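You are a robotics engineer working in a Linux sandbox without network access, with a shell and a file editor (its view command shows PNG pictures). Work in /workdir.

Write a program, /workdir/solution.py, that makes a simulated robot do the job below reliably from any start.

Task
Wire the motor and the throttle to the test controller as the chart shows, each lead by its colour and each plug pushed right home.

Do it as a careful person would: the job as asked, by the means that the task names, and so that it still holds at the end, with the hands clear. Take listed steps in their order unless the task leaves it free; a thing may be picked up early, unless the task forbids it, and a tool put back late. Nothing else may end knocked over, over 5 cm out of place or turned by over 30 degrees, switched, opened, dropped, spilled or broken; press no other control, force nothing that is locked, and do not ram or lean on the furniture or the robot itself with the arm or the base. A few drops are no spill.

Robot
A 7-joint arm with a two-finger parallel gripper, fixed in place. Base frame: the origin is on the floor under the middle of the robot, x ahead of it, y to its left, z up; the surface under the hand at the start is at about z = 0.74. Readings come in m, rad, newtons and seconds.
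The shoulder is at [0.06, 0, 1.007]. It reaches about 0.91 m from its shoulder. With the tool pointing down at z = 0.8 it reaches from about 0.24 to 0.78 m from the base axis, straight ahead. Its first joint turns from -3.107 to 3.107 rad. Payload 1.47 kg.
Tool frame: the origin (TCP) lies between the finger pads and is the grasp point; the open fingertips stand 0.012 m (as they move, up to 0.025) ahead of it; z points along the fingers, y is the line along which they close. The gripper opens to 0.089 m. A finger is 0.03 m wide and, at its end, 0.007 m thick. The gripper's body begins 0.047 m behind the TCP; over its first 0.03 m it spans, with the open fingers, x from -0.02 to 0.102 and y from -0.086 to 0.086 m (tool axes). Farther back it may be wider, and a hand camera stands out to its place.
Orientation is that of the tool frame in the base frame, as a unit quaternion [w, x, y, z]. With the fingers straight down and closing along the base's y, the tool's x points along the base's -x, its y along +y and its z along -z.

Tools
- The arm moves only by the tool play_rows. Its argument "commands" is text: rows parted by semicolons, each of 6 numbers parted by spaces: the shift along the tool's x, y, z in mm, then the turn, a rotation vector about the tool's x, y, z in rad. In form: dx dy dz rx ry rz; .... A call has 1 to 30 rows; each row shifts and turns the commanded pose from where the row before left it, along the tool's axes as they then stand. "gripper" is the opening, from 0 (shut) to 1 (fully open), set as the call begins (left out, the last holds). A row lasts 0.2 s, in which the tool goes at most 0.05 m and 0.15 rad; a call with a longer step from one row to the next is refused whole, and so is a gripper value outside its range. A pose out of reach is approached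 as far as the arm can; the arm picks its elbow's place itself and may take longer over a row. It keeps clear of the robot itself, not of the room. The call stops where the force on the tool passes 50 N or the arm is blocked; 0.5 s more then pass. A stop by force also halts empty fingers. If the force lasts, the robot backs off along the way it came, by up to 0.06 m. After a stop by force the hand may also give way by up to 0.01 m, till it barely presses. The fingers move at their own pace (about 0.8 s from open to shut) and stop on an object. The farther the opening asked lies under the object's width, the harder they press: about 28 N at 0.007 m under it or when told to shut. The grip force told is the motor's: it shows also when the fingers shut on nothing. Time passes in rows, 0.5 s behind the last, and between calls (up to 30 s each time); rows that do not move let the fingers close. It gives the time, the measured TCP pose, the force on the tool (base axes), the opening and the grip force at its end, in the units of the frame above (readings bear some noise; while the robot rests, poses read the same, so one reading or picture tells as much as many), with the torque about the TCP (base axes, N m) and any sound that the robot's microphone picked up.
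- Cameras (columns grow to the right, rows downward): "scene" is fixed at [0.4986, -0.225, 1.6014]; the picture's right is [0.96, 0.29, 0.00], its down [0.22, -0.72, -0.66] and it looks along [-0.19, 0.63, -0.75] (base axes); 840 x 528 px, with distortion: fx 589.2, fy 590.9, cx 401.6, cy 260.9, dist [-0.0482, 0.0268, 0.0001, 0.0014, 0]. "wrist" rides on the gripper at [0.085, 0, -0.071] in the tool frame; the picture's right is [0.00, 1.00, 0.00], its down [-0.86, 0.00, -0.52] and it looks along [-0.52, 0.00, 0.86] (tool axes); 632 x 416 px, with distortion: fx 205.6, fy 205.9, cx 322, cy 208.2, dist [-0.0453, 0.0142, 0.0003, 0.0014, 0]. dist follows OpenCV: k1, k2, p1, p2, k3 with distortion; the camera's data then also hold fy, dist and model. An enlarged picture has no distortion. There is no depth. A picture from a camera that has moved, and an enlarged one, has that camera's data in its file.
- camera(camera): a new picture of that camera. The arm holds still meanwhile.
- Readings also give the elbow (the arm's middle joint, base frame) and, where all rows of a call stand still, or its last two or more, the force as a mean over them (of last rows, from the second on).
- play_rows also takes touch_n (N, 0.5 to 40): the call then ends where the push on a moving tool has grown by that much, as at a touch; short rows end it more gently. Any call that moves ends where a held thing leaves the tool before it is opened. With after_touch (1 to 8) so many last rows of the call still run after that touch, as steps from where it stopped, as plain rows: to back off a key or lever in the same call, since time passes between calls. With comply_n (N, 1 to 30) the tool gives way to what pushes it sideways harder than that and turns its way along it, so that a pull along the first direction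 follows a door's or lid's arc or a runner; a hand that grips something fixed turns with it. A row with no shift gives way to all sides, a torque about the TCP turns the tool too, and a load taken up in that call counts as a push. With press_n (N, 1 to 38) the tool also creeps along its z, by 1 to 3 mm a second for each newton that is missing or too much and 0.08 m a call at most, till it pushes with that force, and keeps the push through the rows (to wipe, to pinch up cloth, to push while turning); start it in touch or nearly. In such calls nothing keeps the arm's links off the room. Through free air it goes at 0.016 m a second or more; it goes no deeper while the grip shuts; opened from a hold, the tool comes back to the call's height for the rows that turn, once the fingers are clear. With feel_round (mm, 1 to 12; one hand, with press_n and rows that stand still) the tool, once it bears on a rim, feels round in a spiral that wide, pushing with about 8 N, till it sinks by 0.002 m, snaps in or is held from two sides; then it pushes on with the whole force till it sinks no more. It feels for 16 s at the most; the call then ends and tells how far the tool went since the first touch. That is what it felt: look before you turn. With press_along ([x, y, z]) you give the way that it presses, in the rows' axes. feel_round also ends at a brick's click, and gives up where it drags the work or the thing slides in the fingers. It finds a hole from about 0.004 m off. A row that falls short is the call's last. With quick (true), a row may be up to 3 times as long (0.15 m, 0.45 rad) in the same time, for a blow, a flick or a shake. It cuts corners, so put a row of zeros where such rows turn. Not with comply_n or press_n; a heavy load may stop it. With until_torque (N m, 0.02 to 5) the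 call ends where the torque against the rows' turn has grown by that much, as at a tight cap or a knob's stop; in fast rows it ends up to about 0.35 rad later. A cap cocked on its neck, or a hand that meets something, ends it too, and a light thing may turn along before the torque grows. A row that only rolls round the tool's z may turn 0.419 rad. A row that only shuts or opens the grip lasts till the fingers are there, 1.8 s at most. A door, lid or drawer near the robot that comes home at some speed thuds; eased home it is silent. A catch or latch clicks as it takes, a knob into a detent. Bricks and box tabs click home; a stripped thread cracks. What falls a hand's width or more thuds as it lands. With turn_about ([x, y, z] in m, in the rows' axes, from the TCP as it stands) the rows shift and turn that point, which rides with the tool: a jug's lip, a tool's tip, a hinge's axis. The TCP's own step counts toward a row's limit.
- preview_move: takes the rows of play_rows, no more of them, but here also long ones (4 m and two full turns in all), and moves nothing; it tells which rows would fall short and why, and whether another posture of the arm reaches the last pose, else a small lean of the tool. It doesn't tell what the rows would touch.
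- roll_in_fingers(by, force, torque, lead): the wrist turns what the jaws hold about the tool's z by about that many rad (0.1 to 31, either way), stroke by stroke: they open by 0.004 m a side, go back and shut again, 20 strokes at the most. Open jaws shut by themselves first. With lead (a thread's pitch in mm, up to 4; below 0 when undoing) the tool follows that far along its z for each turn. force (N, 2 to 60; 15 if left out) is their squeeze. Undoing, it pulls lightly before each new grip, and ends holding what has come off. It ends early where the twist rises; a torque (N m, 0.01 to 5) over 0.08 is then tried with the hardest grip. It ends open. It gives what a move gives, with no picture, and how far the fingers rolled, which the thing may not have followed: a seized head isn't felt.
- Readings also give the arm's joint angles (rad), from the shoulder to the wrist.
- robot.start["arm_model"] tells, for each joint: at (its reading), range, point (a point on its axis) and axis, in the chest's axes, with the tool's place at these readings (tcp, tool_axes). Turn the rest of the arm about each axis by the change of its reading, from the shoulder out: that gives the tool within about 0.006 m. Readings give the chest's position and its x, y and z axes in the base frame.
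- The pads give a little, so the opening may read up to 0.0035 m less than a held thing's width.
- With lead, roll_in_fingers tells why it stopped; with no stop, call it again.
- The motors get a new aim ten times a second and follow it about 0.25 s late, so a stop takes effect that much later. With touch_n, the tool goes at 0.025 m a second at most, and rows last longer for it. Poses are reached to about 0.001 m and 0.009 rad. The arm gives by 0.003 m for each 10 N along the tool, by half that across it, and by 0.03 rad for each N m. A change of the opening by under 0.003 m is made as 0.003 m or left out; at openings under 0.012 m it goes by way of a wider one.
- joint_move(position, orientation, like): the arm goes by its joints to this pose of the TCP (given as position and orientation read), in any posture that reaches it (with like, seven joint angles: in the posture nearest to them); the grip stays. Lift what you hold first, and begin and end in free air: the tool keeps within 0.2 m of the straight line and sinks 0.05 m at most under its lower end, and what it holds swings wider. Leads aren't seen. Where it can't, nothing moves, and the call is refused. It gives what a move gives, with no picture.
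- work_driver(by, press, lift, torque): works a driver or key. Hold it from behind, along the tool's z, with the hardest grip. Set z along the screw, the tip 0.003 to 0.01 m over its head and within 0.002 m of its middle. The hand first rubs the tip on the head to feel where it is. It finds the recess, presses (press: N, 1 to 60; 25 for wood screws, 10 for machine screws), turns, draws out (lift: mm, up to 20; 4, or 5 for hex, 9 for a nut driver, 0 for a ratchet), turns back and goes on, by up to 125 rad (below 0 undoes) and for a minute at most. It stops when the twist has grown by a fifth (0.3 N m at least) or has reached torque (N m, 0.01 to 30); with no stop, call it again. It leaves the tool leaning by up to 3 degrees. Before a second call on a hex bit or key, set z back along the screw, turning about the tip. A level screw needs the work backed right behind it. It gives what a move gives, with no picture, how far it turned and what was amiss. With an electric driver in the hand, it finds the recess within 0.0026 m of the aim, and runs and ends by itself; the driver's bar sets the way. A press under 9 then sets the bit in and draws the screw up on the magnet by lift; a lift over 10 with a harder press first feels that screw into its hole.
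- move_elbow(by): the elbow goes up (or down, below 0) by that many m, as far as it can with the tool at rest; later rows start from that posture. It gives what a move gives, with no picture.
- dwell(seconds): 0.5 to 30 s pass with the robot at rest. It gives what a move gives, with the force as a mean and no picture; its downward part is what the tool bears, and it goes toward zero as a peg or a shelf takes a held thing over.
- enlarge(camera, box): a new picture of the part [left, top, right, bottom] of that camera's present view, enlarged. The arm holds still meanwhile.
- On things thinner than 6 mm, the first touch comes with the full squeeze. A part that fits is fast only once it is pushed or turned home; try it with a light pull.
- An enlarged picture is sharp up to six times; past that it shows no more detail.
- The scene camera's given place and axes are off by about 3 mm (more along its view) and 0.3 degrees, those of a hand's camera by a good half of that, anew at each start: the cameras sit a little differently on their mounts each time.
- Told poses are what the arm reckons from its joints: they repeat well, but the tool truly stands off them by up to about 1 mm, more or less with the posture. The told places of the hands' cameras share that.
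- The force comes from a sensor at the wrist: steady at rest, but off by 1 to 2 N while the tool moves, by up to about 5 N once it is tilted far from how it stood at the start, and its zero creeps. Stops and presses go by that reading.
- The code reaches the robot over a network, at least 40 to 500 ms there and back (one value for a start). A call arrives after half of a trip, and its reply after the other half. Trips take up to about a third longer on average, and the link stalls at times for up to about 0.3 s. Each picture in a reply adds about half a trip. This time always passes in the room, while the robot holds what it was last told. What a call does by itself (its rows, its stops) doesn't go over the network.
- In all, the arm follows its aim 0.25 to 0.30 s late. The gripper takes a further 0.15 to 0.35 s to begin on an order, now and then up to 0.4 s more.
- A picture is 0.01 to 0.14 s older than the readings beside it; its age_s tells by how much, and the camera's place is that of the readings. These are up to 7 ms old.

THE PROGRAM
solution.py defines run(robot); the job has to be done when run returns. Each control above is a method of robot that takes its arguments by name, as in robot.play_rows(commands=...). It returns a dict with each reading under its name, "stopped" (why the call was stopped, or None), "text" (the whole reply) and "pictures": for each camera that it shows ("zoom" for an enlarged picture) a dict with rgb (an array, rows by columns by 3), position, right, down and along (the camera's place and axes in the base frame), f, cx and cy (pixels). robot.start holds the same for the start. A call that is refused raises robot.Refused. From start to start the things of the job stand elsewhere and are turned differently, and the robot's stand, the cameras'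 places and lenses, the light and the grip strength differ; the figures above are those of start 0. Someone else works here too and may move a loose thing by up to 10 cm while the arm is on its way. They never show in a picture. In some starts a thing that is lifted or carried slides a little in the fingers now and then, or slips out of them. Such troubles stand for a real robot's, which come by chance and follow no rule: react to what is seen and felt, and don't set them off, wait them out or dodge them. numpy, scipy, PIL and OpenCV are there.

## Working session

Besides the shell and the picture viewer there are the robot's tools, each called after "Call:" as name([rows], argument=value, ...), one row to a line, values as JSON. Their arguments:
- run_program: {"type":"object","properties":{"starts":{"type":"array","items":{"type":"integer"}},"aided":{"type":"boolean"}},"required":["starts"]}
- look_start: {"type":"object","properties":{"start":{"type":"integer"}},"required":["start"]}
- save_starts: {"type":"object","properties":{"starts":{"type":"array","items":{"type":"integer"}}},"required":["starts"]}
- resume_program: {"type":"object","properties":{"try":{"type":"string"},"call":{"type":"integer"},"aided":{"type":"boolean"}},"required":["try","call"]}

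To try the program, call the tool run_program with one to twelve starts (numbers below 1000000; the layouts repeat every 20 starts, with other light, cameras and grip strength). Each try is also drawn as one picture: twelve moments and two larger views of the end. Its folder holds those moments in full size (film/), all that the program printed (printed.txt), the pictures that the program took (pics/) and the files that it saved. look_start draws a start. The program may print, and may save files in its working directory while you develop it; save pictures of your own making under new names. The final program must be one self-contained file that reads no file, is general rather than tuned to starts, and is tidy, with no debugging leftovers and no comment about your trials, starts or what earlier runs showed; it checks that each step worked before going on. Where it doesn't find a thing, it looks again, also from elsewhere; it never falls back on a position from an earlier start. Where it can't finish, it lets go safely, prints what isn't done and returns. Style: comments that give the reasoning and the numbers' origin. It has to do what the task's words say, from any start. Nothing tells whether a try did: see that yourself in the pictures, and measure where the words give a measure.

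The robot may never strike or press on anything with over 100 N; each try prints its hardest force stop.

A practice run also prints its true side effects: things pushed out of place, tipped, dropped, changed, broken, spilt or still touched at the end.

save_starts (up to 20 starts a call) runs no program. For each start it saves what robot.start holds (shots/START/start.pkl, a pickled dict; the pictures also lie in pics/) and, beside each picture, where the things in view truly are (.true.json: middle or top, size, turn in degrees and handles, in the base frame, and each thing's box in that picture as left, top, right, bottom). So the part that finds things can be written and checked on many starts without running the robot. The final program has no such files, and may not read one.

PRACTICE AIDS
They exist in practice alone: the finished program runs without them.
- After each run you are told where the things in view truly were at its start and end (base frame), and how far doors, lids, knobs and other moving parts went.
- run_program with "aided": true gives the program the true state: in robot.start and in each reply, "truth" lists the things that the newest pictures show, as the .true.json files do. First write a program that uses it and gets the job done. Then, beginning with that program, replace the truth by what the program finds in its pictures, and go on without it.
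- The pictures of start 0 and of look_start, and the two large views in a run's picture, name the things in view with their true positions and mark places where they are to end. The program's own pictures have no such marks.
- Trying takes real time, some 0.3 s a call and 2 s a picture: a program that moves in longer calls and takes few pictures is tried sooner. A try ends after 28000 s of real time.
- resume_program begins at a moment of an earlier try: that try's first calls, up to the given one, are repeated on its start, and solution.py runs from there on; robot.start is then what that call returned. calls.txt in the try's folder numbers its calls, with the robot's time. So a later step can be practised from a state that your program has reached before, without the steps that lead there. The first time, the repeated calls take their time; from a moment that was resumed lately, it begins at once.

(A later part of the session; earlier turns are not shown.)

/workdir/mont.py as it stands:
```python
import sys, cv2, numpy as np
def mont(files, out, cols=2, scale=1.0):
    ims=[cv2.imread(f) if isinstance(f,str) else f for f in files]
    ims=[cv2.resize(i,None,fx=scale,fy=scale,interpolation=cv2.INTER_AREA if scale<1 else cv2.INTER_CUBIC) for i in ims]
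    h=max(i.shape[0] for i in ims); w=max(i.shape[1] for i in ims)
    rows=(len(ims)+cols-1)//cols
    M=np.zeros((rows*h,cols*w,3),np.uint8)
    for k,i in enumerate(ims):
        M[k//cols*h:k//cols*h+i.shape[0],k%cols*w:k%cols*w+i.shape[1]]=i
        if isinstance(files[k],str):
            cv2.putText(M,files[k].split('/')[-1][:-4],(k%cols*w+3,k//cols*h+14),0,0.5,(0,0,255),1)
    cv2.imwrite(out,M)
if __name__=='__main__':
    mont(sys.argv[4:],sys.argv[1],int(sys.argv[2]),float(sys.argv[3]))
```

View /workdir/tmp/a.png

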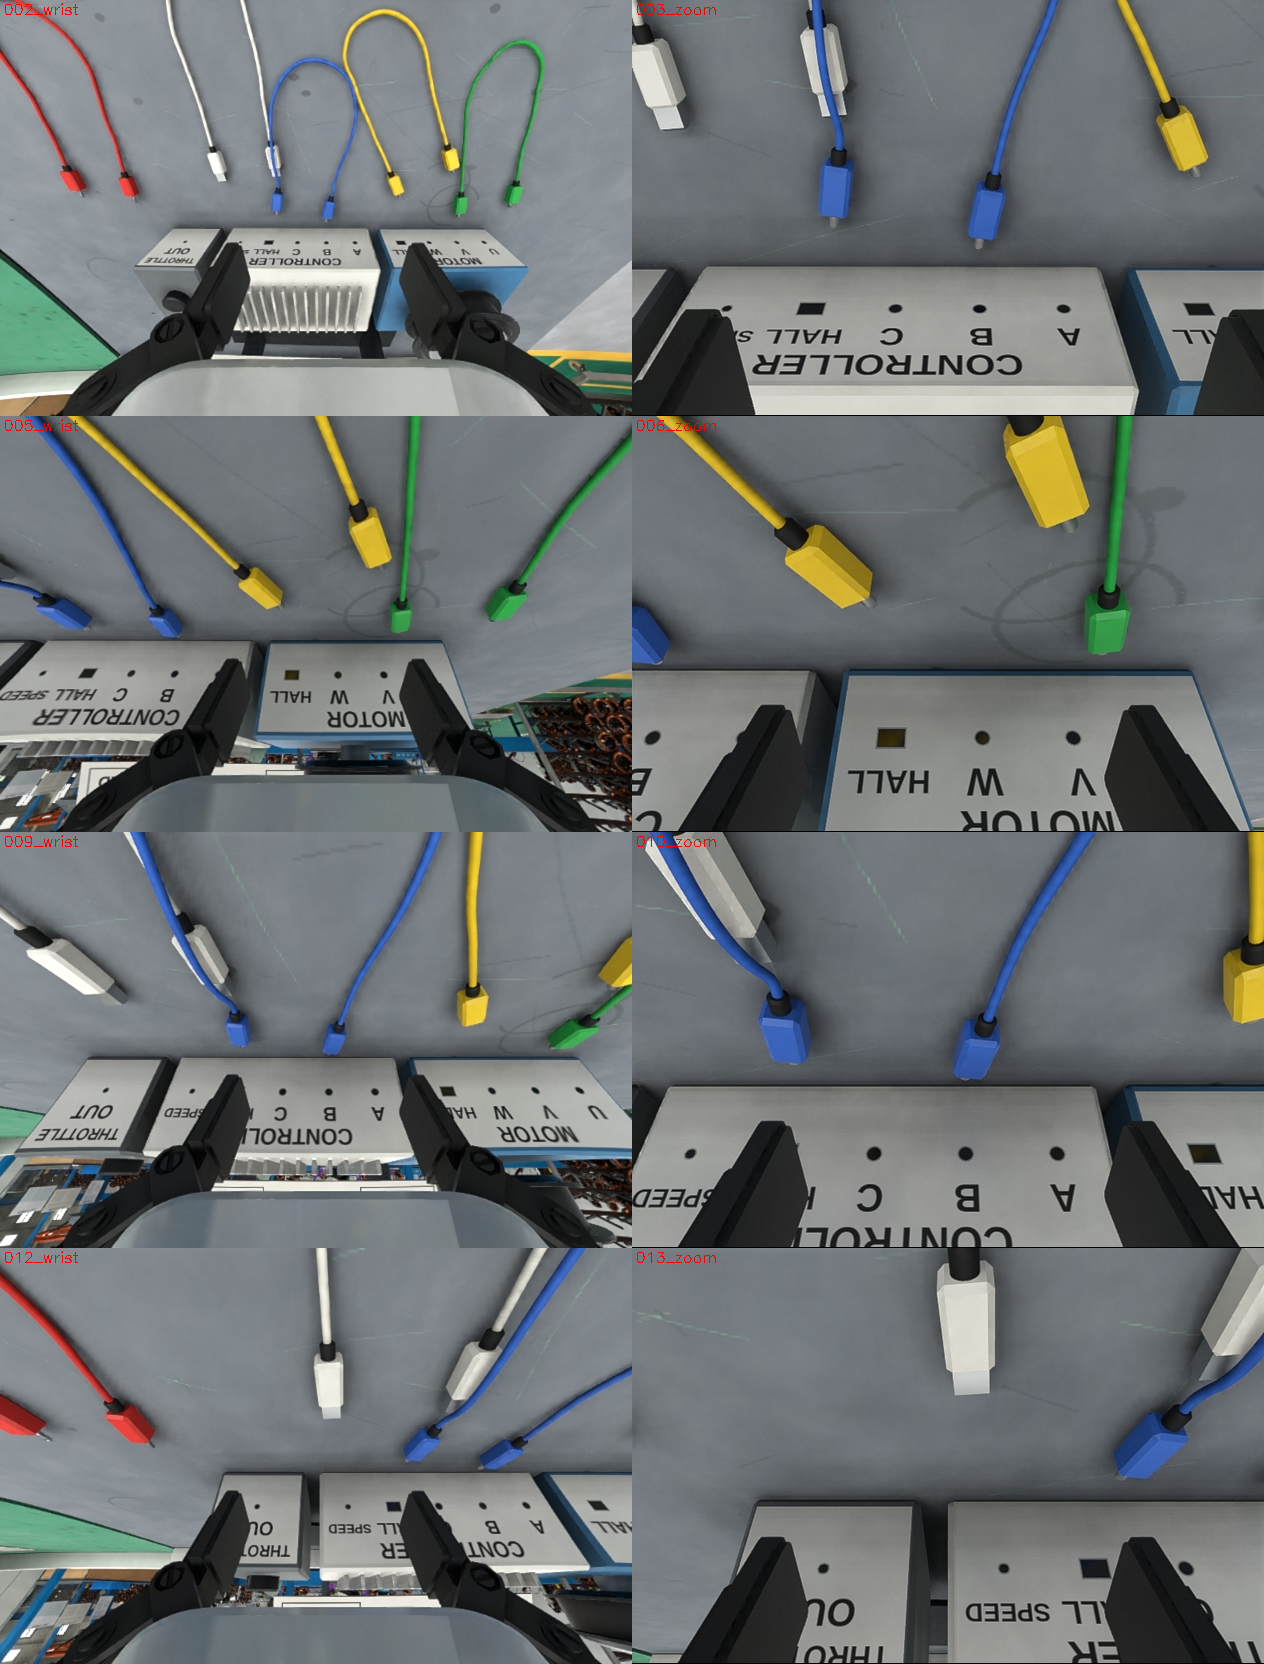

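```bash
cd /workdir; cat > lib.py <<'EOF'
import numpy as np, cv2, pickle, json
from scipy.spatial.transform import Rotation as Rot
class Cam:
    def __init__(s, p):
        s.rgb=p['rgb']; s.c=np.array(p['position'],float)
        R=np.column_stack([p['right'],p['down'],p['along']]).astype(float)
        u,_,vt=np.linalg.svd(R); s.R=u@vt
        s.K=np.array([[p['f'],0,p['cx']],[0,p.get('fy',p['f']),p['cy']],[0,0,1.]])
        s.dist=np.array(p.get('dist',np.zeros(5)),float)
    def proj(s,P):
        P=np.asarray(P,float); q=(P-s.c)@s.R
        x=q[...,0]/q[...,2]; y=q[...,1]/q[...,2]; k1,k2,p1,p2,k3=s.dist; r2=x*x+y*y
        g=1+k1*r2+k2*r2*r2+k3*r2**3
        xd=x*g+2*p1*x*y+p2*(r2+2*x*x); yd=y*g+p1*(r2+2*y*y)+2*p2*x*y
        return np.stack([s.K[0,0]*xd+s.K[0,2],s.K[1,1]*yd+s.K[1,2]],-1)
    def ray(s,uv):
        uv=np.asarray(uv,float).reshape(-1,1,2)
        n=cv2.undistortPointsIter(uv,s.K,s.dist,None,None,(3,30,1e-9)).reshape(-1,2)
        d=np.c_[n,np.ones(len(n))]@s.R.T
        return d/np.linalg.norm(d,axis=1,keepdims=True)
    def plane(s,uv,p0,n):
        d=s.ray(uv); t=((np.array(p0)-s.c)@n)/(d@n); return s.c+d*t[:,None]
def tri(cams,uvs):
    A=np.zeros((3,3)); b=np.zeros(3)
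    for c,uv in zip(cams,uvs):
        d=c.ray(uv)[0]; M=np.eye(3)-np.outer(d,d); A+=M; b+=M@c.c
    P=np.linalg.solve(A,b)
    return P,[np.round(c.proj(P)-uv,1) for c,uv in zip(cams,uvs)]
def loadpic(f):
    p=json.load(open(f[:-4]+'.json')); p['rgb']=cv2.imread(f)[:,:,::-1].copy(); return Cam(p)
EOF
python3 -c "
from lib import *
P='runs/002_start0/pics/'
C={k:loadpic(P+k+'.png') for k in ['003_zoom','006_zoom','010_zoom','013_zoom','009_wrist','005_wrist','002_wrist','012_wrist']}
def cen(k,u,v,r=14):
    g=C[k].rgb.astype(float).mean(2)[v-r:v+r+1,u-r:u+r+1]
    m=g<(np.median(g)+g.min())/2
    n,l=cv2.connectedComponents(m.astype(np.uint8)); m=l==l[r,r]
    y,x=np.nonzero(m); return np.array([x.mean()+u-r,y.mean()+v-r])
S={'A':[('003_zoom',431,308),('010_zoom',425,322)],
'B':[('003_zoom',347,308),('010_zoom',333,322),('006_zoom',21,322)],
'C':[('003_zoom',263,308),('010_zoom',242,322),('013_zoom',553,321)],
'cH':[('003_zoom',179,308),('013_zoom',462,321)],
'SP':[('003_zoom',95,308),('010_zoom',58,322),('013_zoom',371,320)],
'mH':[('003_zoom',565,309),('006_zoom',259,322),('010_zoom',572,322)],
'W':[('006_zoom',350,322),('009_wrist',492,259),('002_wrist',429,242)],
'V':[('006_zoom',441,322),('009_wrist',536,259),('002_wrist',457,242)],
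'U':[('009_wrist',580,259),('002_wrist',484,242)],
'OUT':[('013_zoom',191,321),('009_wrist',105,258),('002_wrist',184,241)]}
R={}
for n,o in S.items():
    uv=[cen(k,u,v,20 if 'zoom' in k else 6) for k,u,v in o]
    p,e=tri([C[k] for k,_,_ in o],uv); R[n]=p; print(n,p.round(4),e)
l=R['OUT']-R['U']; l/=np.linalg.norm(l); print(np.degrees(np.arctan2(l[1],l[0])))
d=np.array([-l[1],l[0],0])
for n in R: print(n,round((R[n]-R['U'])@l,4),round((R[n]-R['U'])@d,4))
# rectified panel
o=R['A']
ims=[]
for k in ['009_wrist','002_wrist']:
    s,z=np.meshgrid(np.arange(-0.2,0.3,0.0004),np.arange(0.85,0.73,-0.0004))
    Pt=o*[1,1,0]+s[...,None]*l+z[...,None]*[0,0,1]
    uv=C[k].proj(Pt).astype(np.float32); ims.append(cv2.remap(C[k].rgb,uv[...,0],uv[...,1],cv2.INTER_CUBIC))
cv2.imwrite('tmp/a.png',np.vstack(ims)[:,:,::-1])
"
```

```text
A [0.3246 0.5365 0.7797] [array([ 0.3, -0.1]), array([-0.4,  0. ])]
B [0.356  0.5064 0.7793] [array([0.7, 0.6]), array([-0.3, -0.3]), array([-0.7, -0.3])]
C [0.3872 0.4751 0.7792] [array([0.3, 0.6]), array([-0.7, -0.3]), array([ 0.5, -0.3])]
cH [0.4181 0.4435 0.7795] [array([-0.1,  0.1]), array([ 0.1, -0.1])]
SP [0.4491 0.4128 0.7793] [array([0.6, 0.5]), array([-1. , -0.3]), array([ 0.2, -0.1])]
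mH [0.275  0.5878 0.7793] [array([0.7, 0.7]), array([-0.7, -0.3]), array([ 0.1, -0.6])]
W [0.2444 0.6187 0.7788] [array([-1.6, -0.9]), array([ 0.5, -0.5]), array([0.4, 0.5])]
V [0.2132 0.6499 0.7789] [array([-1.4, -0.7]), array([ 0.7, -0.3]), array([0.3, 0.4])]
U [0.1827 0.6789 0.7794] [array([ 0.7, -0.2]), array([-0.2,  0.2])]
OUT [0.5096 0.3507 0.7797] [array([-0.5, -0.1]), array([-0.6,  0.1]), array([0.4, 0.1])]
-45.11688383154947
A 0.2011 -0.0
B 0.2446 0.001
C 0.2887 0.001
cH 0.3329 0.0007
SP 0.3766 0.001
mH 0.1297 0.001
W 0.0862 0.0012
V 0.0421 0.0011
U 0.0 0.0
OUT 0.4632 0.0
```

View /workdir/tmp/a.png

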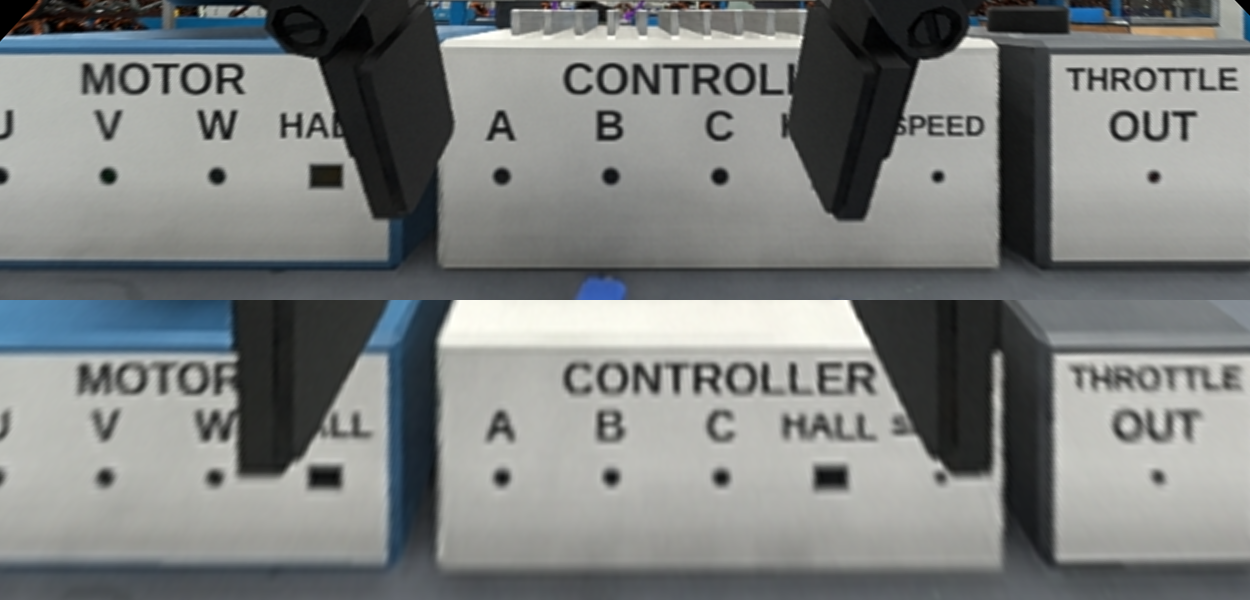

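```bash
cd /workdir; cat > base.py <<'EOF'
import numpy as np, pickle, time, cv2
from scipy.spatial.transform import Rotation as Rot
UP=np.array([0,0,1.])
def q2R(q):
    return Rot.from_quat([q[1], q[2], q[3], q[0]]).as_matrix()
def hd(yaw): return np.array([np.cos(yaw), np.sin(yaw), 0])
def tool_R(yaw, pitch):
    d = hd(yaw)
    z = -UP*np.cos(pitch) + d*np.sin(pitch)
    y = np.cross(UP, d)
    return np.column_stack([np.cross(y, z), y, z])
CAMP=np.array([0.085,0,-0.071]); CAMR=np.column_stack([[0,1,0],[-0.8564,0,-0.5163],[-0.5163,0,0.8564]])
class Arm:
    def __init__(s, robot):
        s.r = robot; s.log=[]; s.f=open('out.txt','w')
        s.p = np.array(robot.start['position']); s.R = q2R(robot.start['orientation']); s.last=robot.start
    def rec(s,o,tag):
        s.log.append((tag,o)); s.last=o; print('##',len(s.log),tag,'\n'.join(l for l in o['text'].split('\n') if not l.startswith(('chest','elbow'))),file=s.f,flush=True); return o
    def go(s, p, R=None, step=0.04, **kw):
        p = np.array(p, float); R=s.R if R is None else R
        rv = Rot.from_matrix(s.R.T @ R).as_rotvec()
        n = max(1, int(np.ceil(max(np.linalg.norm(p-s.p)/step, np.linalg.norm(rv)/0.13))))
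        rows = []
        Rc = s.R.copy()
        for i in range(n):
            d = Rc.T @ ((p-s.p)/n) * 1000
            rows.append(' '.join('%.4f' % v for v in d) + ' ' + ' '.join('%.6f' % v for v in rv/n))
            Rc = Rc @ Rot.from_rotvec(rv/n).as_matrix()
        out = s.r.play_rows(commands='; '.join(rows), **kw)
        s.p, s.R = p, R
        if out['stopped']: s.p=np.array(out['position']); s.R=q2R(out['orientation'])
        return s.rec(out,'go %s %s'%(p.round(4),kw))
    def still(s,n=1,**kw):
        return s.rec(s.r.play_rows(commands='; '.join(['0 0 0 0 0 0']*n),**kw),'still %s'%kw)
    def zoom(s,P,z,camera='wrist'):
        if camera=='wrist':
            p=np.array(s.last['position']) if 'position' in s.last else s.p
            c=s.p+s.R@CAMP; q=(np.array(P)-c)@(s.R@CAMR); W,H=632,416; f,cx,cy=205.6,322,208
        else:
            k=s.r.start['pictures']['scene'] if 'pictures' in s.r.start and 'scene' in s.r.start['pictures'] else s.scene
            q=(np.array(P)-k['position'])@np.column_stack([k['right'],k['down'],k['along']]); W,H=840,528; f,cx,cy=k['f'],k['cx'],k['cy']
        u=cx+f*q[0]/q[2]; v=cy+f*q[1]/q[2]; w,h=W/z/2,H/z/2
        u=np.clip(u,w,W-w); v=np.clip(v,h,H-h)
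        return s.rec(s.r.enlarge(camera=camera,box=[int(u-w),int(v-h),int(u+w),int(v+h)]),'zoom')
    def cam(s,c='wrist'): return s.rec(s.r.camera(camera=c),'cam')
    def save(s): pickle.dump(s.log,open('log.pkl','wb'))
EOF
cat base.py > solution.py; cat >> solution.py <<'EOF'
def run(robot):
    a = Arm(robot)
    rad=np.radians
    for P,y in [([0.564,0.177,0.747],38),([0.386,0.317,0.747],50),([0.228,0.518,0.747],74)]:
        P=np.array(P)
        a.go([P[0],P[1],0.9],tool_R(rad(y),0))
        R=tool_R(rad(y),rad(-31))
        a.go(P+[0,0,0.14]-R@CAMP,R); a.zoom(P,4)
        R=tool_R(rad(y),rad(0))
        a.go(P+[0,0,0.02],R); a.zoom(P,4)
        a.go([P[0],P[1],0.9],tool_R(rad(y),0))
    P=np.array([0.564,0.177,0.747])
    R=tool_R(rad(-52),rad(30)); a.go([P[0],P[1],0.9],R); a.go(P+[0,0,0.03]-0.02*hd(rad(-52)),R); a.zoom(P,5)
    a.go([P[0],P[1],0.9],R)
    R=tool_R(rad(45),rad(40))
    for S in ([0.5096,0.3507,0.78],[0.4181,0.4435,0.78],[0.356,0.5064,0.78]):
        S=np.array(S); a.go(S-0.045*hd(rad(45))+[0,0,0.02],R); a.zoom(S,6)
    a.go([0.4,0.2,0.9],tool_R(rad(45),0))
    for g in (1,0.6,0.35,0.17,0):
        a.still(gripper=g); a.cam(); a.zoom(a.p+[0,0,0.04],5,'scene')
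    a.save()
EOF
```

```text
(no output)
```

Call:
run_program(starts=[0])

```text
start 0: the program ran to its end; ended at 48 s after 44 calls; force stops 2, the hardest at 84 N; side effects: none; picture: runs/003_start0/film.png
truly, at the start (base frame, m): yellow lead middle [0.158, 0.416, 0.743]; yellow plug middle [0.151, 0.54, 0.747], turned -16.0 degrees; yellow plug middle [0.228, 0.518, 0.747], turned -16.0 degrees; green lead middle [0.08, 0.54, 0.743]; green plug middle [0.106, 0.66, 0.747], turned -31.0 degrees; green plug middle [0.175, 0.619, 0.747], turned -31.0 degrees; blue lead middle [0.259, 0.378, 0.746]; blue plug middle [0.327, 0.479, 0.747], turned -55.0 degrees; blue plug middle [0.373, 0.414, 0.747], turned -55.0 degrees; white lead middle [0.279, 0.252, 0.743]; white plug middle [0.324, 0.369, 0.747], turned -40.0 degrees; white plug middle [0.386, 0.317, 0.747], turned -40.0 degrees; red lead middle [0.445, 0.135, 0.743]; red plug middle [0.514, 0.24, 0.747], turned -52.0 degrees; red plug middle [0.564, 0.177, 0.747], turned -52.0 degrees
truly, at the end (base frame, m): yellow lead middle [0.158, 0.416, 0.743]; yellow plug middle [0.151, 0.54, 0.747], turned -16.0 degrees; yellow plug middle [0.228, 0.518, 0.747], turned -16.0 degrees; green lead middle [0.08, 0.54, 0.743]; green plug middle [0.106, 0.66, 0.747], turned -31.0 degrees; green plug middle [0.175, 0.619, 0.747], turned -31.0 degrees; blue lead middle [0.259, 0.378, 0.746]; blue plug middle [0.327, 0.479, 0.747], turned -55.0 degrees; blue plug middle [0.373, 0.414, 0.747], turned -55.0 degrees; white lead middle [0.279, 0.252, 0.743]; white plug middle [0.324, 0.369, 0.747], turned -40.0 degrees; white plug middle [0.386, 0.317, 0.747], turned -40.0 degrees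; red lead middle [0.445, 0.135, 0.743]; red plug middle [0.514, 0.24, 0.747], turned -52.0 degrees; red plug middle [0.564, 0.177, 0.747], turned -52.0 degrees
```

```bash
cd /workdir; grep -n -i -B3 -A8 "stop" runs/003_start0/out.txt | cut -c1-220 | head -50; ls runs/003_start0/pics | grep png | tr '\n' ' '; P=runs/003_start0/pics; python3 mont.py tmp/a.png 3 0.85 $(ls $P/*zoom.png | head -10)
```

```text
54-grasp_force: 0.0
55-joint angles: [0.051, 1.059, 1.086, 1.513, -0.768, 1.639, -2.728]
56-joints allow a turn about the tool's z of: [6.283, -0.349]
57:stops so far: 1, the hardest at 60 N
58:stopped in row 5: the force on the tool passed its limit at 60 N (the readings are from after the stop); the commanded pose is now the measured one
59-## 9 zoom 3.96 times; it has an f, cx and cy of its own
60-## 10 go [0.386 0.317 0.767] {} time_s: 15.5
61-position: [0.3844, 0.3169, 0.7671]
62-orientation: [-0.001, -0.424, 0.906, -0.001]
63-wrist_force: [0.2, 0.2, 0.2]
64-torque: [-0.04, 0.03, -0.01]
65-grip_width: 0.0888
66-grasp_force: 0.1
67-joint angles: [-0.426, 0.85, 1.241, 2.217, -1.077, 0.941, -2.517]
68-joints allow a turn about the tool's z of: [6.283, -0.524]
69:stops so far: 1, the hardest at 60 N
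70-## 11 zoom 3.94 times; it has an f, cx and cy of its own
71-## 12 go [0.386 0.317 0.9  ] {} time_s: 17.0
72-position: [0.3858, 0.3162, 0.9006]
73-orientation: [-0.002, -0.423, 0.906, -0.001]
74-wrist_force: [0.4, 0.1, 0.1]
75-torque: [-0.02, 0.04, 0.0]
76-grip_width: 0.0888
77-grasp_force: 0.0
78-joint angles: [-0.653, 0.738, 1.627, 2.147, -0.808, 1.192, -2.653]
79-joints allow a turn about the tool's z of: [6.283, -0.524]
80:stops so far: 1, the hardest at 60 N
81-## 13 go [0.228 0.518 0.9  ] {} time_s: 19.2
82-position: [0.2263, 0.5172, 0.9]
83-orientation: [-0.003, -0.604, 0.797, -0.001]
84-wrist_force: [-0.3, 0.1, 0.1]
85-torque: [-0.01, -0.04, 0.0]
86-grip_width: 0.0888
87-grasp_force: 0.2
88-joint angles: [0.22, 0.805, 1.346, 1.784, -0.826, 1.267, -2.648]
89-joints allow a turn about the tool's z of: [6.109, -0.524]
90:stops so far: 1, the hardest at 60 N
91-## 14 go [0.238  0.5529 0.7824] {} time_s: 20.8
92-position: [0.2343, 0.5414, 0.8157]
93-orientation: [-0.161, -0.59, 0.783, -0.115]
94-wrist_force: [-0.4, -2.3, 0.5]
95-torque: [0.2, -0.03, -0.03]
96-grip_width: 0.0888
97-grasp_force: 0.1
98-joint angles: [0.716, 1.122, 1.031, 1.15, -0.773, 1.691, -2.787]
99-joints allow a turn about the tool's z of: [6.283, -0.349]
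100:stops so far: 2, the hardest at 84 N
101:stopped in row 5: the force on the tool passed its limit at 84 N (the readings are from after the stop); the commanded pose is now the measured one
102-## 15 zoom 3.96 times; it has an f, cx and cy of its own
103-## 16 go [0.228 0.518 0.767] {} time_s: 22.3
000_scene.png 000_wrist.png 004_zoom.png 006_zoom.png 011_zoom.png 013_zoom.png 018_zoom.png 020_zoom.png 025_zoom.png 029_zoom.png 031_zoom.png 033_zoom.png 037_wrist.png 038_zoom.png 040_wrist.png 041_zoom.png 043_wrist.png 044_zoom.png 047_wrist.png 048_zoom.png 050_wrist.png 051_zoom.png 
```

View /workdir/tmp/a.png

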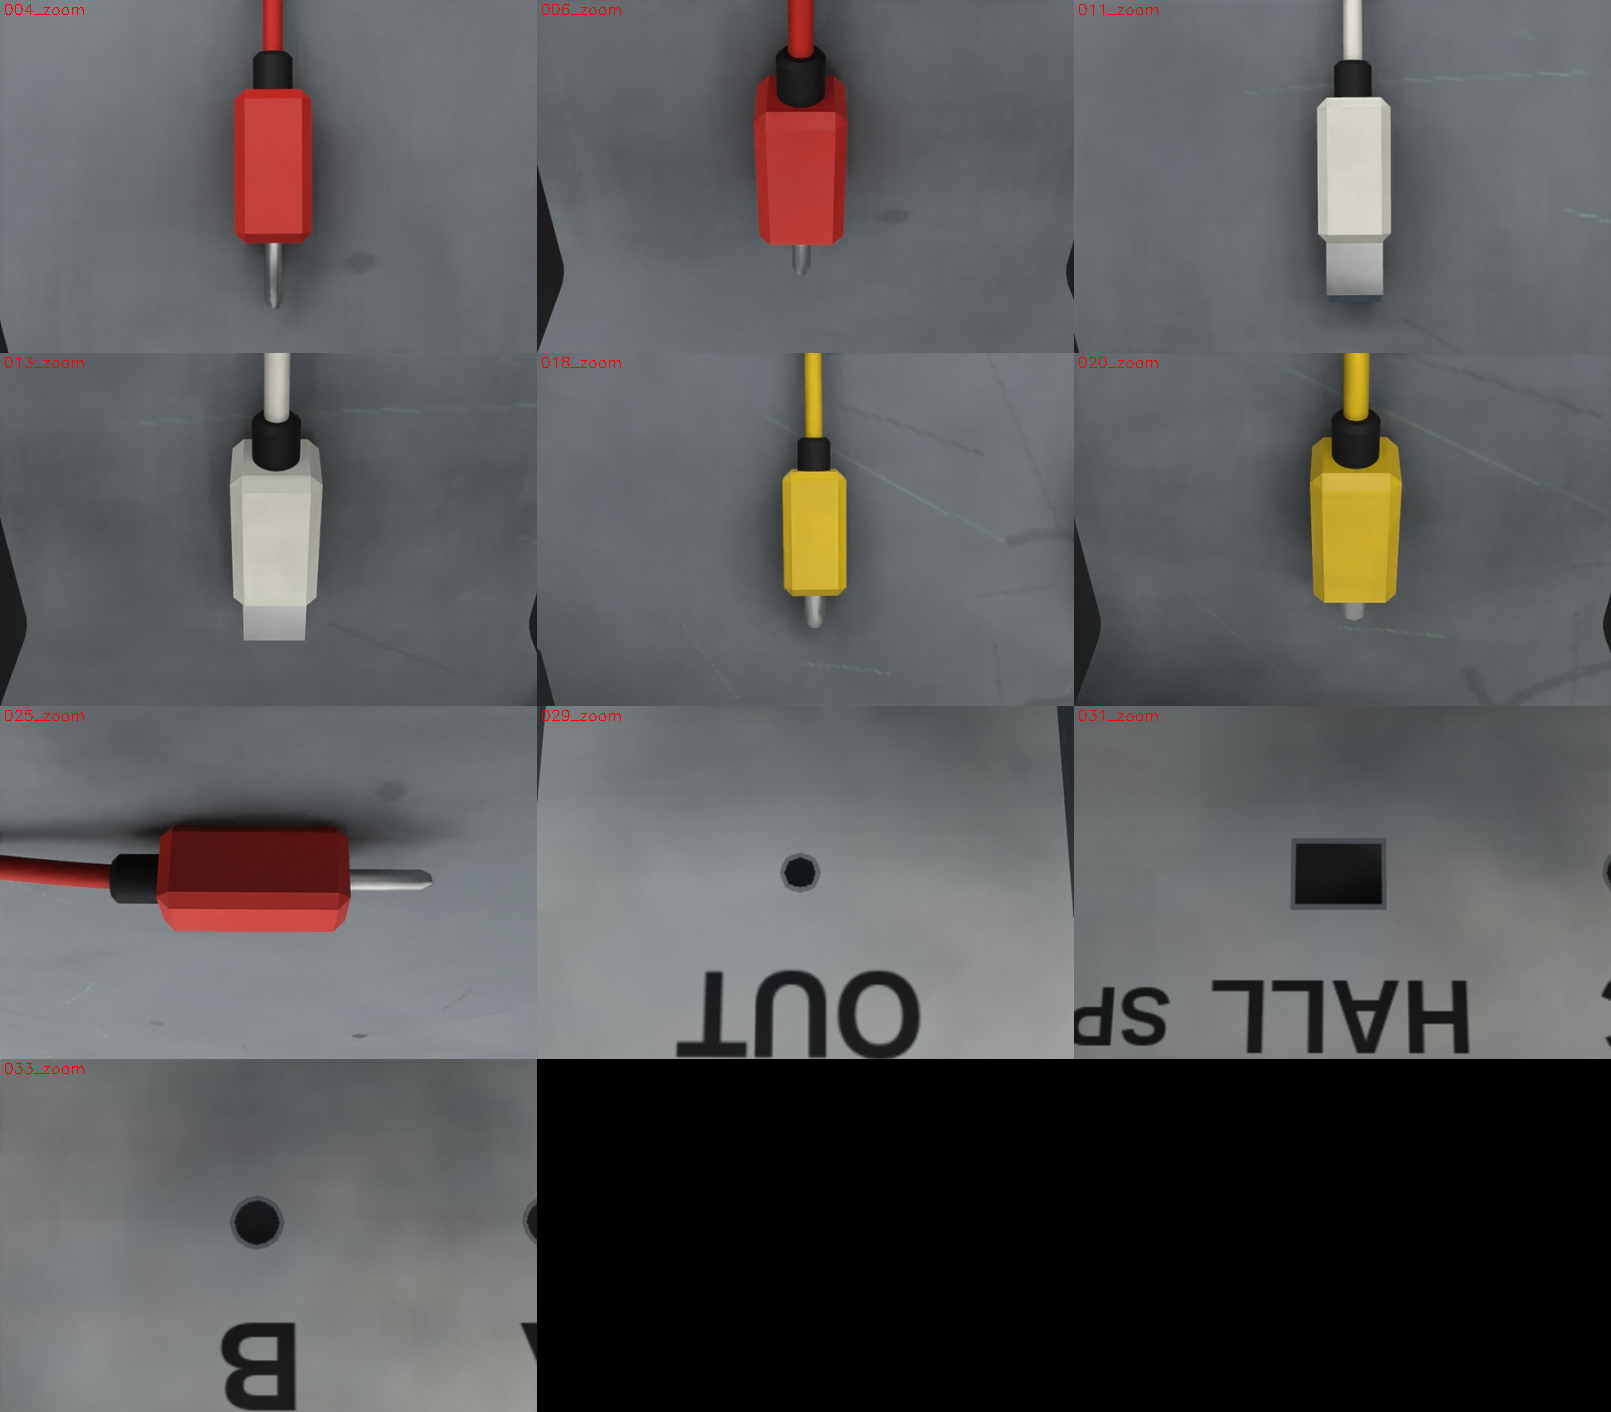

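```bash
cd /workdir; P=runs/003_start0/pics; python3 mont.py tmp/a.png 3 0.66 $P/038_zoom.png $P/044_zoom.png $P/048_zoom.png $P/037_wrist.png $P/043_wrist.png $P/047_wrist.png; grep -A7 "still" runs/003_start0/out.txt | grep -E "still|grip_w|^posi"
```

```text
## 30 still {'gripper': 1} time_s: 41.2
position: [0.4005, 0.2016, 0.9028]
grip_width: 0.0888
## 33 still {'gripper': 0.6} time_s: 42.9
position: [0.4005, 0.2016, 0.9028]
grip_width: 0.0528
## 36 still {'gripper': 0.35} time_s: 44.3
position: [0.4005, 0.2016, 0.9028]
grip_width: 0.0308
## 39 still {'gripper': 0.17} time_s: 45.9
position: [0.4005, 0.2016, 0.9028]
grip_width: 0.0148
## 42 still {'gripper': 0} time_s: 47.3
position: [0.4005, 0.2015, 0.9028]
grip_width: 0.0
```

View /workdir/tmp/a.png

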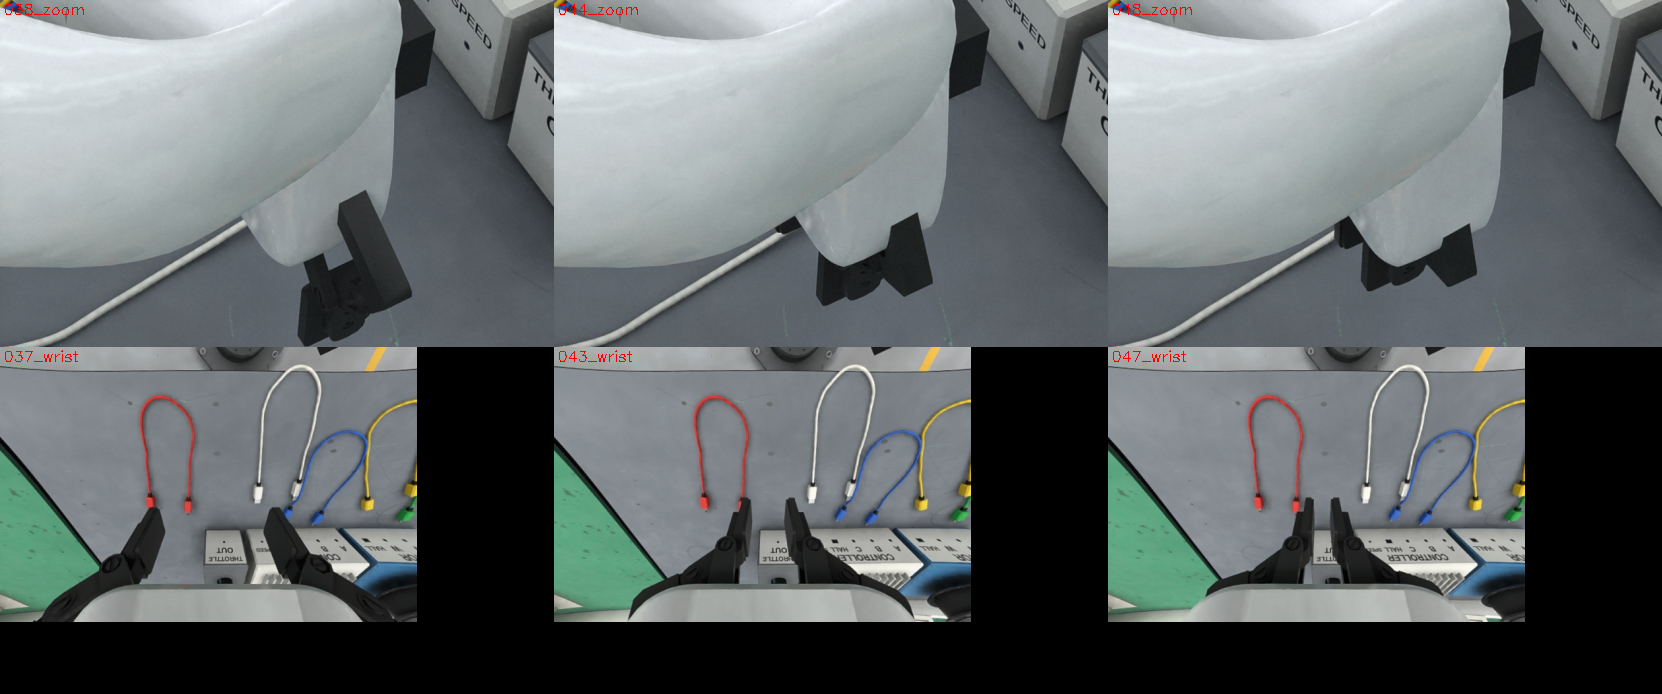

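```bash
cd /workdir; cat base.py > solution.py; cat >> solution.py <<'EOF'
def run(robot):
    a = Arm(robot)
    rad=np.radians
    P=np.array([0.47,0.03,1.04])
    a.go(P,tool_R(rad(33),0),gripper=0.17); a.still(2); a.zoom(P+[0,0,0.07],2.4,'scene')
    a.go(P,tool_R(rad(-57),0)); a.still(2); a.zoom(P+[0,0,0.03],4,'scene')
    a.still(gripper=0.35); a.zoom(P+[0,0,0.03],4,'scene')
    a.still(gripper=1); a.zoom(P+[0,0,0.03],4,'scene')
    Q=np.array([0.58,-0.05,0.0])
    for g,ph in ((0.17,0),(0.35,0),(0.0,0),(0.6,0),(0.17,10),(0.17,20)):
        a.go(Q+[0,0,0.785],tool_R(rad(28),rad(ph)),gripper=g); a.still(2)
        o=a.go(Q+[0,0,0.74],step=0.005,touch_n=3)
        print(g,ph,o['position'],o['wrist_force'],o['stopped'])
        if ph==10: a.zoom(Q+[0,0,0.76],6,'scene')
    a.go(Q+[0,0,0.9])
    for k,(x,y) in enumerate([(0.33,0.2),(0.42,0.2)]):
        a.go([x,y,0.98],tool_R(rad(35),rad(10)),gripper=1); a.cam()
    a.zoom([0.55,0.52,0.82],2.5,'scene')
    a.save()
EOF
```

```text
(no output)
```

Call:
run_program(starts=[5], aided=true)

```text
start 5: the program ran to its end; ended at 60 s after 35 calls; force stops 0; side effects: none; picture: runs/004_start5/film.png
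truly, at the start (base frame, m): yellow lead middle [0.285, 0.357, 0.743]; yellow plug middle [0.341, 0.467, 0.747], turned -46.0 degrees; yellow plug middle [0.397, 0.41, 0.747], turned -46.0 degrees; green lead middle [0.162, 0.544, 0.743]; green plug middle [0.263, 0.616, 0.747], turned -73.0 degrees; green plug middle [0.286, 0.54, 0.747], turned -73.0 degrees; blue lead middle [0.381, 0.227, 0.743]; blue plug middle [0.456, 0.325, 0.747], turned -56.0 degrees; blue plug middle [0.501, 0.258, 0.747], turned -56.0 degrees; white lead middle [0.49, 0.194, 0.743]; white plug middle [0.591, 0.273, 0.747], turned -75.0 degrees; white plug middle [0.612, 0.196, 0.747], turned -75.0 degrees; red lead middle [0.647, 0.078, 0.743]; red plug middle [0.739, 0.164, 0.747], turned -66.0 degrees; red plug middle [0.772, 0.091, 0.747], turned -66.0 degrees
truly, at the end (base frame, m): yellow lead middle [0.285, 0.357, 0.743]; yellow plug middle [0.341, 0.467, 0.747], turned -46.0 degrees; yellow plug middle [0.397, 0.41, 0.747], turned -46.0 degrees; green lead middle [0.162, 0.544, 0.743]; green plug middle [0.263, 0.616, 0.747], turned -73.0 degrees; green plug middle [0.286, 0.54, 0.747], turned -73.0 degrees; blue lead middle [0.381, 0.227, 0.743]; blue plug middle [0.456, 0.325, 0.747], turned -56.0 degrees; blue plug middle [0.501, 0.258, 0.747], turned -56.0 degrees; white lead middle [0.49, 0.194, 0.743]; white plug middle [0.591, 0.273, 0.747], turned -75.0 degrees; white plug middle [0.612, 0.196, 0.747], turned -75.0 degrees; red lead middle [0.647, 0.078, 0.743]; red plug middle [0.739, 0.164, 0.747], turned -66.0 degrees; red plug middle [0.772, 0.091, 0.747], turned -66.0 degrees
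0.17 0 [0.5796, -0.0503, 0.7655] [-0.3, -0.3, 1.2] stopped in row 6: the force on the tool changed by as much as was asked; the commanded pose now lies on the row's line, as far along as the tool got
0.35 0 [0.5803, -0.0501, 0.7652] [0.0, 0.0, 1.2] stopped in row 6: the force on the tool changed by as much as was asked; the commanded pose now lies on the row's line, as far along as the tool got
0.0 0 [0.58, -0.0492, 0.765] [0.0, 0.1, 0.9] stopped in row 7: the force on the tool changed by as much as was asked; the commanded pose now lies on the row's line, as far along as the tool got
0.6 0 [0.58, -0.05, 0.7627] [-0.1, -0.1, 0.3] stopped in row 7: the force on the tool changed by as much as was asked; the commanded pose now lies on the row's line, as far along as the tool got
0.17 10 [0.5796, -0.0507, 0.7677] [0.2, 0.3, 1.1] stopped in row 6: the force on the tool changed by as much as was asked; the commanded pose now lies on the row's line, as far along as the tool got
0.17 20 [0.5802, -0.0501, 0.769] [0.2, 0.6, 0.9] stopped in row 6: the force on the tool changed by as much as was asked; the commanded pose now lies on the row's line, as far along as the tool got
```

```bash
cd /workdir; cat > tmp/prof.py <<'EOF'
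import sys; sys.path.insert(0,'/workdir')
from lib import *
from base import *
log=pickle.load(open('runs/004_start5/log.pkl','rb'))
ims=[];k=0
for i,(t,o) in enumerate(log):
    if 'position' in o: p=np.array(o['position']); R=q2R(o['orientation'])
    if t=='zoom':
        c=Cam(o['pictures']['zoom'])
        if k in (0,1,2,3):
            ax=0 if k==0 else 1
            res=0.0004 if k==0 else 0.00025
            if k==0: a,z=np.meshgrid(np.arange(-0.11,0.12,res),np.arange(-0.25,0.04,res))
            else: a,z=np.meshgrid(np.arange(-0.0,0.1,res),np.arange(-0.14,0.04,res))
            P=p+a[...,None]*R[:,ax]+z[...,None]*R[:,2]
            uv=c.proj(P).astype(np.float32); im=cv2.remap(c.rgb,uv[...,0],uv[...,1],cv2.INTER_CUBIC)
            im=(255*(im/255.)**0.6).astype(np.uint8)
            for g in np.arange(-0.24,0.12,0.02):
                u=int((g-a[0,0])/res); v=int((g-z[0,0])/res)
                im[::4,u:u+1]=(255,0,0) if 0<=u<im.shape[1] else 0
                if 0<=v<im.shape[0]: im[v,::4]=(255,0,0); cv2.putText(im,'%d'%round(g*1000),(0,v),0,0.4,(255,255,0))
                if 0<=u<im.shape[1]: cv2.putText(im,'%d'%round(g*1000),(u,10),0,0.4,(255,255,0))
            ims.append(im[:720])
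        k+=1
cv2.imwrite('tmp/a.png',np.hstack(ims)[:,:,::-1])
EOF
python3 tmp/prof.py
```

```text
(no output)
```

View /workdir/tmp/a.png

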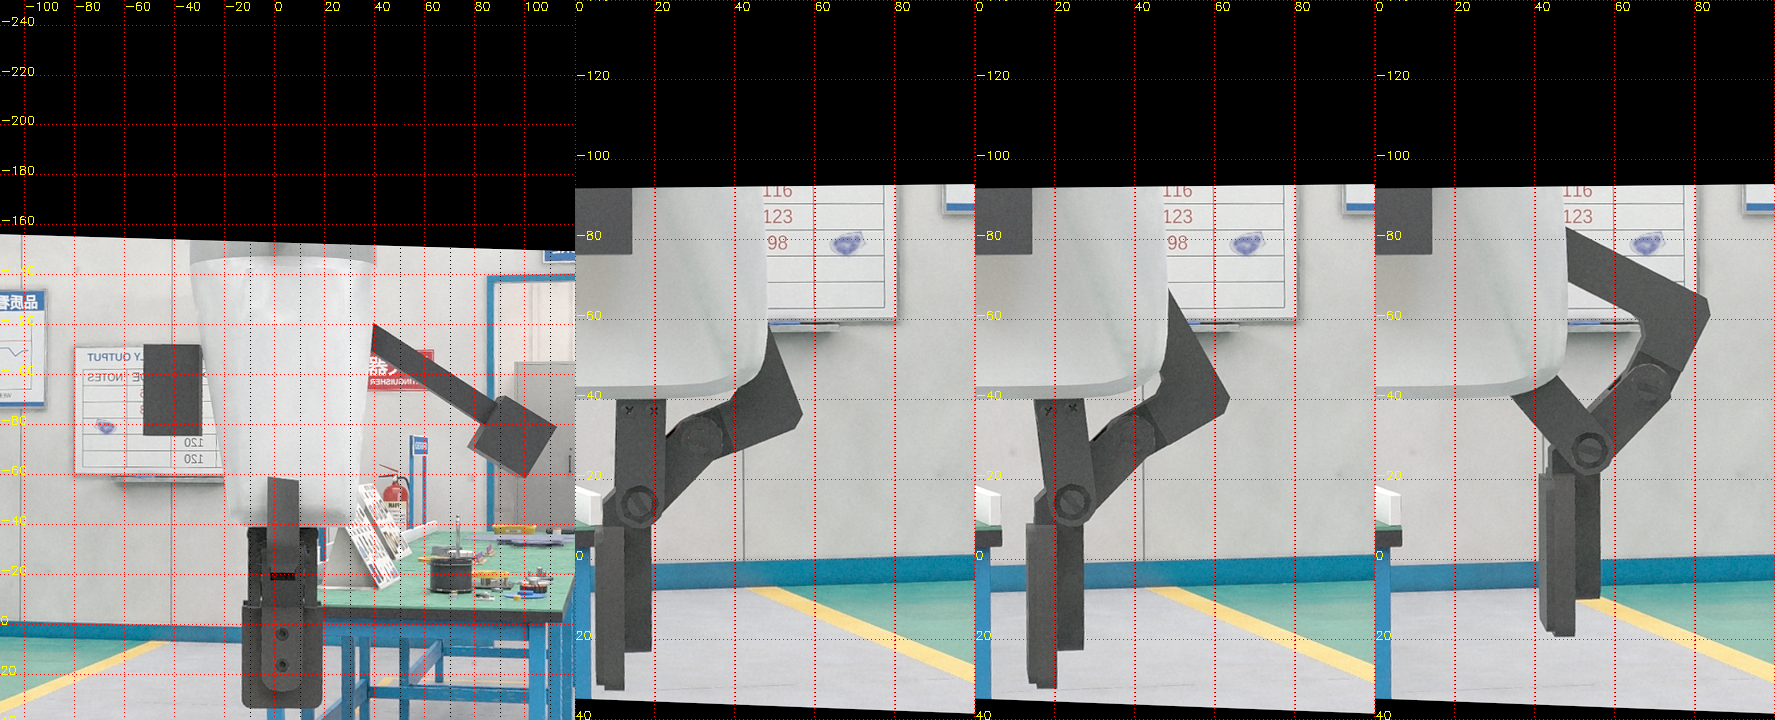

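```bash
cd /workdir; cat > tmp/row.py <<'EOF'
import sys; sys.path.insert(0,'/workdir')
from lib import *
import time
from scipy.spatial import cKDTree
from scipy import ndimage as ndi
UP=np.array([0,0,1.])
S=np.array([0,.044,.088,.132,.202,.246,.290,.334,.378,.464]); S=S-0.232
ZS=0.78
def sample(cam,P,img):
    uv=cam.proj(P).astype(np.float32); sh=uv.shape[:-1]; uv=uv.reshape(1,-1,2) if uv.ndim==2 else uv
    return cv2.remap(img,uv[...,0],uv[...,1],cv2.INTER_LINEAR,borderValue=np.nan).reshape(sh)
def spots(cam):
    g=np.log(cam.rgb.astype(np.float32).mean(2)+12)
    best=np.zeros_like(g)
    for k in (5,9,15):
        se=cv2.getStructuringElement(cv2.MORPH_ELLIPSE,(k,k))
        sm=cv2.GaussianBlur(g,(0,0),k/8)
        ring=(se-cv2.erode(se,np.ones((3,3),np.uint8),borderValue=0)).astype(np.uint8)
        best=np.maximum(best,cv2.erode(sm,ring)-sm)
    pk=(best==cv2.dilate(best,np.ones((7,7))))&(best>0.15)
    v,u=np.nonzero(pk); uv=np.c_[u,v].astype(float)
    d=cam.ray(uv); ok=d[:,2]<-0.05
    P=cam.plane(uv[ok],[0,0,ZS],UP); r=np.hypot(P[:,0],P[:,1]); k=(r>0.3)&(r<1.1)
    return P[k],uv[ok][k],g
def find_row(cam):
    P,uv,g=spots(cam)
    if len(P)<5: return None
    tree=cKDTree(uv); hyp=[]
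    D=np.linalg.norm(P[:,None]-P[None],axis=2)
    for i in range(10):
        for j in range(i+3,10):
            a,b=np.nonzero(abs(D-(S[j]-S[i]))<0.004+0.025*(S[j]-S[i]))
            l=(P[b]-P[a]); L=np.linalg.norm(l,axis=1,keepdims=True); l=l/L
            sc=L/(S[j]-S[i])
            o=P[a]-l*sc*S[i]; n=np.cross(UP,l)
            k=(np.sum(n*o,1)>0.25)&(np.sum(n*(o-cam.c),1)>0)
            hyp+= [np.c_[o,l*sc][k]]
    H=np.vstack(hyp)
    if not len(H): return None
    Q=H[:,None,:3]+S[None,:,None]*H[:,None,3:]
    e,idx=tree.query(cam.proj(Q)); cnt=(e<2.2).sum(1)
    res=[]
    for h in np.argsort(-cnt)[:60]:
        if cnt[h]<5: break
        o=H[h,:3]; l=H[h,3:]
        mid=sample(cam,Q[h],g)
        below=np.array([sample(cam,Q[h]-[0,0,dz],g) for dz in (0.01,0.015,0.02,0.025,0.03)])
        con=below.min(0)-mid
        good=(e[h]<2.2)&(con>0.2)&(np.ptp(below,axis=0)<0.25)
        res.append((good.sum()-e[h][good].sum()*0.05,o,np.degrees(np.arctan2(l[0],-l[1])),np.linalg.norm(l)))
    return max(res,key=lambda r:r[0]) if res else None
if __name__=='__main__':
    out={}
    for s in range(20):
        d=pickle.load(open(f'shots/{s}/start.pkl','rb')); t=time.time(); txt=''
        for c in ('scene','wrist'):
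            r=find_row(Cam(d['pictures'][c]))
            txt+=' | %s'%('none' if r is None else '%.1f %s %.1f %.3f'%(r[0],r[1][:2].round(3),r[2],r[3]))
            out[s,c]=r
        print(s,txt,round(time.time()-t,2))
    pickle.dump(out,open('tmp/rows.pkl','wb'))
EOF
python3 tmp/row.py
```

```text
0  | none | 4.9 [0.345 0.515] 44.8 1.000 0.04
1  | 9.8 [0.449 0.39 ] 45.3 0.987 | 4.9 [0.447 0.407] 44.8 1.002 0.04
2  | 8.8 [0.563 0.132] -0.0 1.030 | 5.0 [0.559 0.119] -0.2 0.997 0.04
3  | 2.0 [0.195 0.352] 45.1 0.983 | 7.8 [0.493 0.516] 45.5 1.008 0.05
4  | 7.8 [0.516 0.482] 45.3 0.993 | 7.9 [0.521 0.478] 45.1 0.995 0.06
5  | 8.7 [0.528 0.386] 46.2 0.963 | 6.8 [0.522 0.404] 44.9 1.002 0.13
6  | none | 8.8 [0.38  0.549] 45.0 0.997 0.11
7  | none | 4.9 [0.381 0.478] 45.2 1.005 0.06
8  | 9.8 [0.569 0.444] 45.7 1.012 | none 0.04
9  | 9.8 [0.526 0.478] 44.8 0.996 | 5.9 [0.519 0.478] 44.3 1.003 0.04
10  | 9.8 [0.496 0.511] 44.8 1.001 | 5.9 [0.487 0.515] 45.3 0.997 0.05
11  | 9.8 [0.374 0.476] 44.9 1.004 | none 0.04
12  | none | 4.9 [0.381 0.476] 45.2 1.006 0.03
13  | 9.8 [0.525 0.487] 45.2 1.002 | 7.9 [0.526 0.48 ] 44.9 1.009 0.05
14  | 7.8 [0.491 0.371] 44.7 1.004 | 9.8 [0.488 0.373] 45.0 1.008 0.05
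15  | 7.8 [0.417 0.432] 45.3 0.996 | none 0.03
16  | 9.8 [0.417 0.459] 44.9 1.024 | 7.8 [0.416 0.444] 44.8 0.998 0.04
17  | 7.8 [0.366 0.484] 44.5 0.990 | 5.9 [0.38  0.478] 45.1 0.994 0.03
18  | 8.9 [ 0.558 -0.03 ] -0.1 0.999 | none 0.04
19  | 9.8 [0.559 0.439] 45.7 0.996 | 5.9 [0.56  0.443] 44.9 1.001 0.04
```

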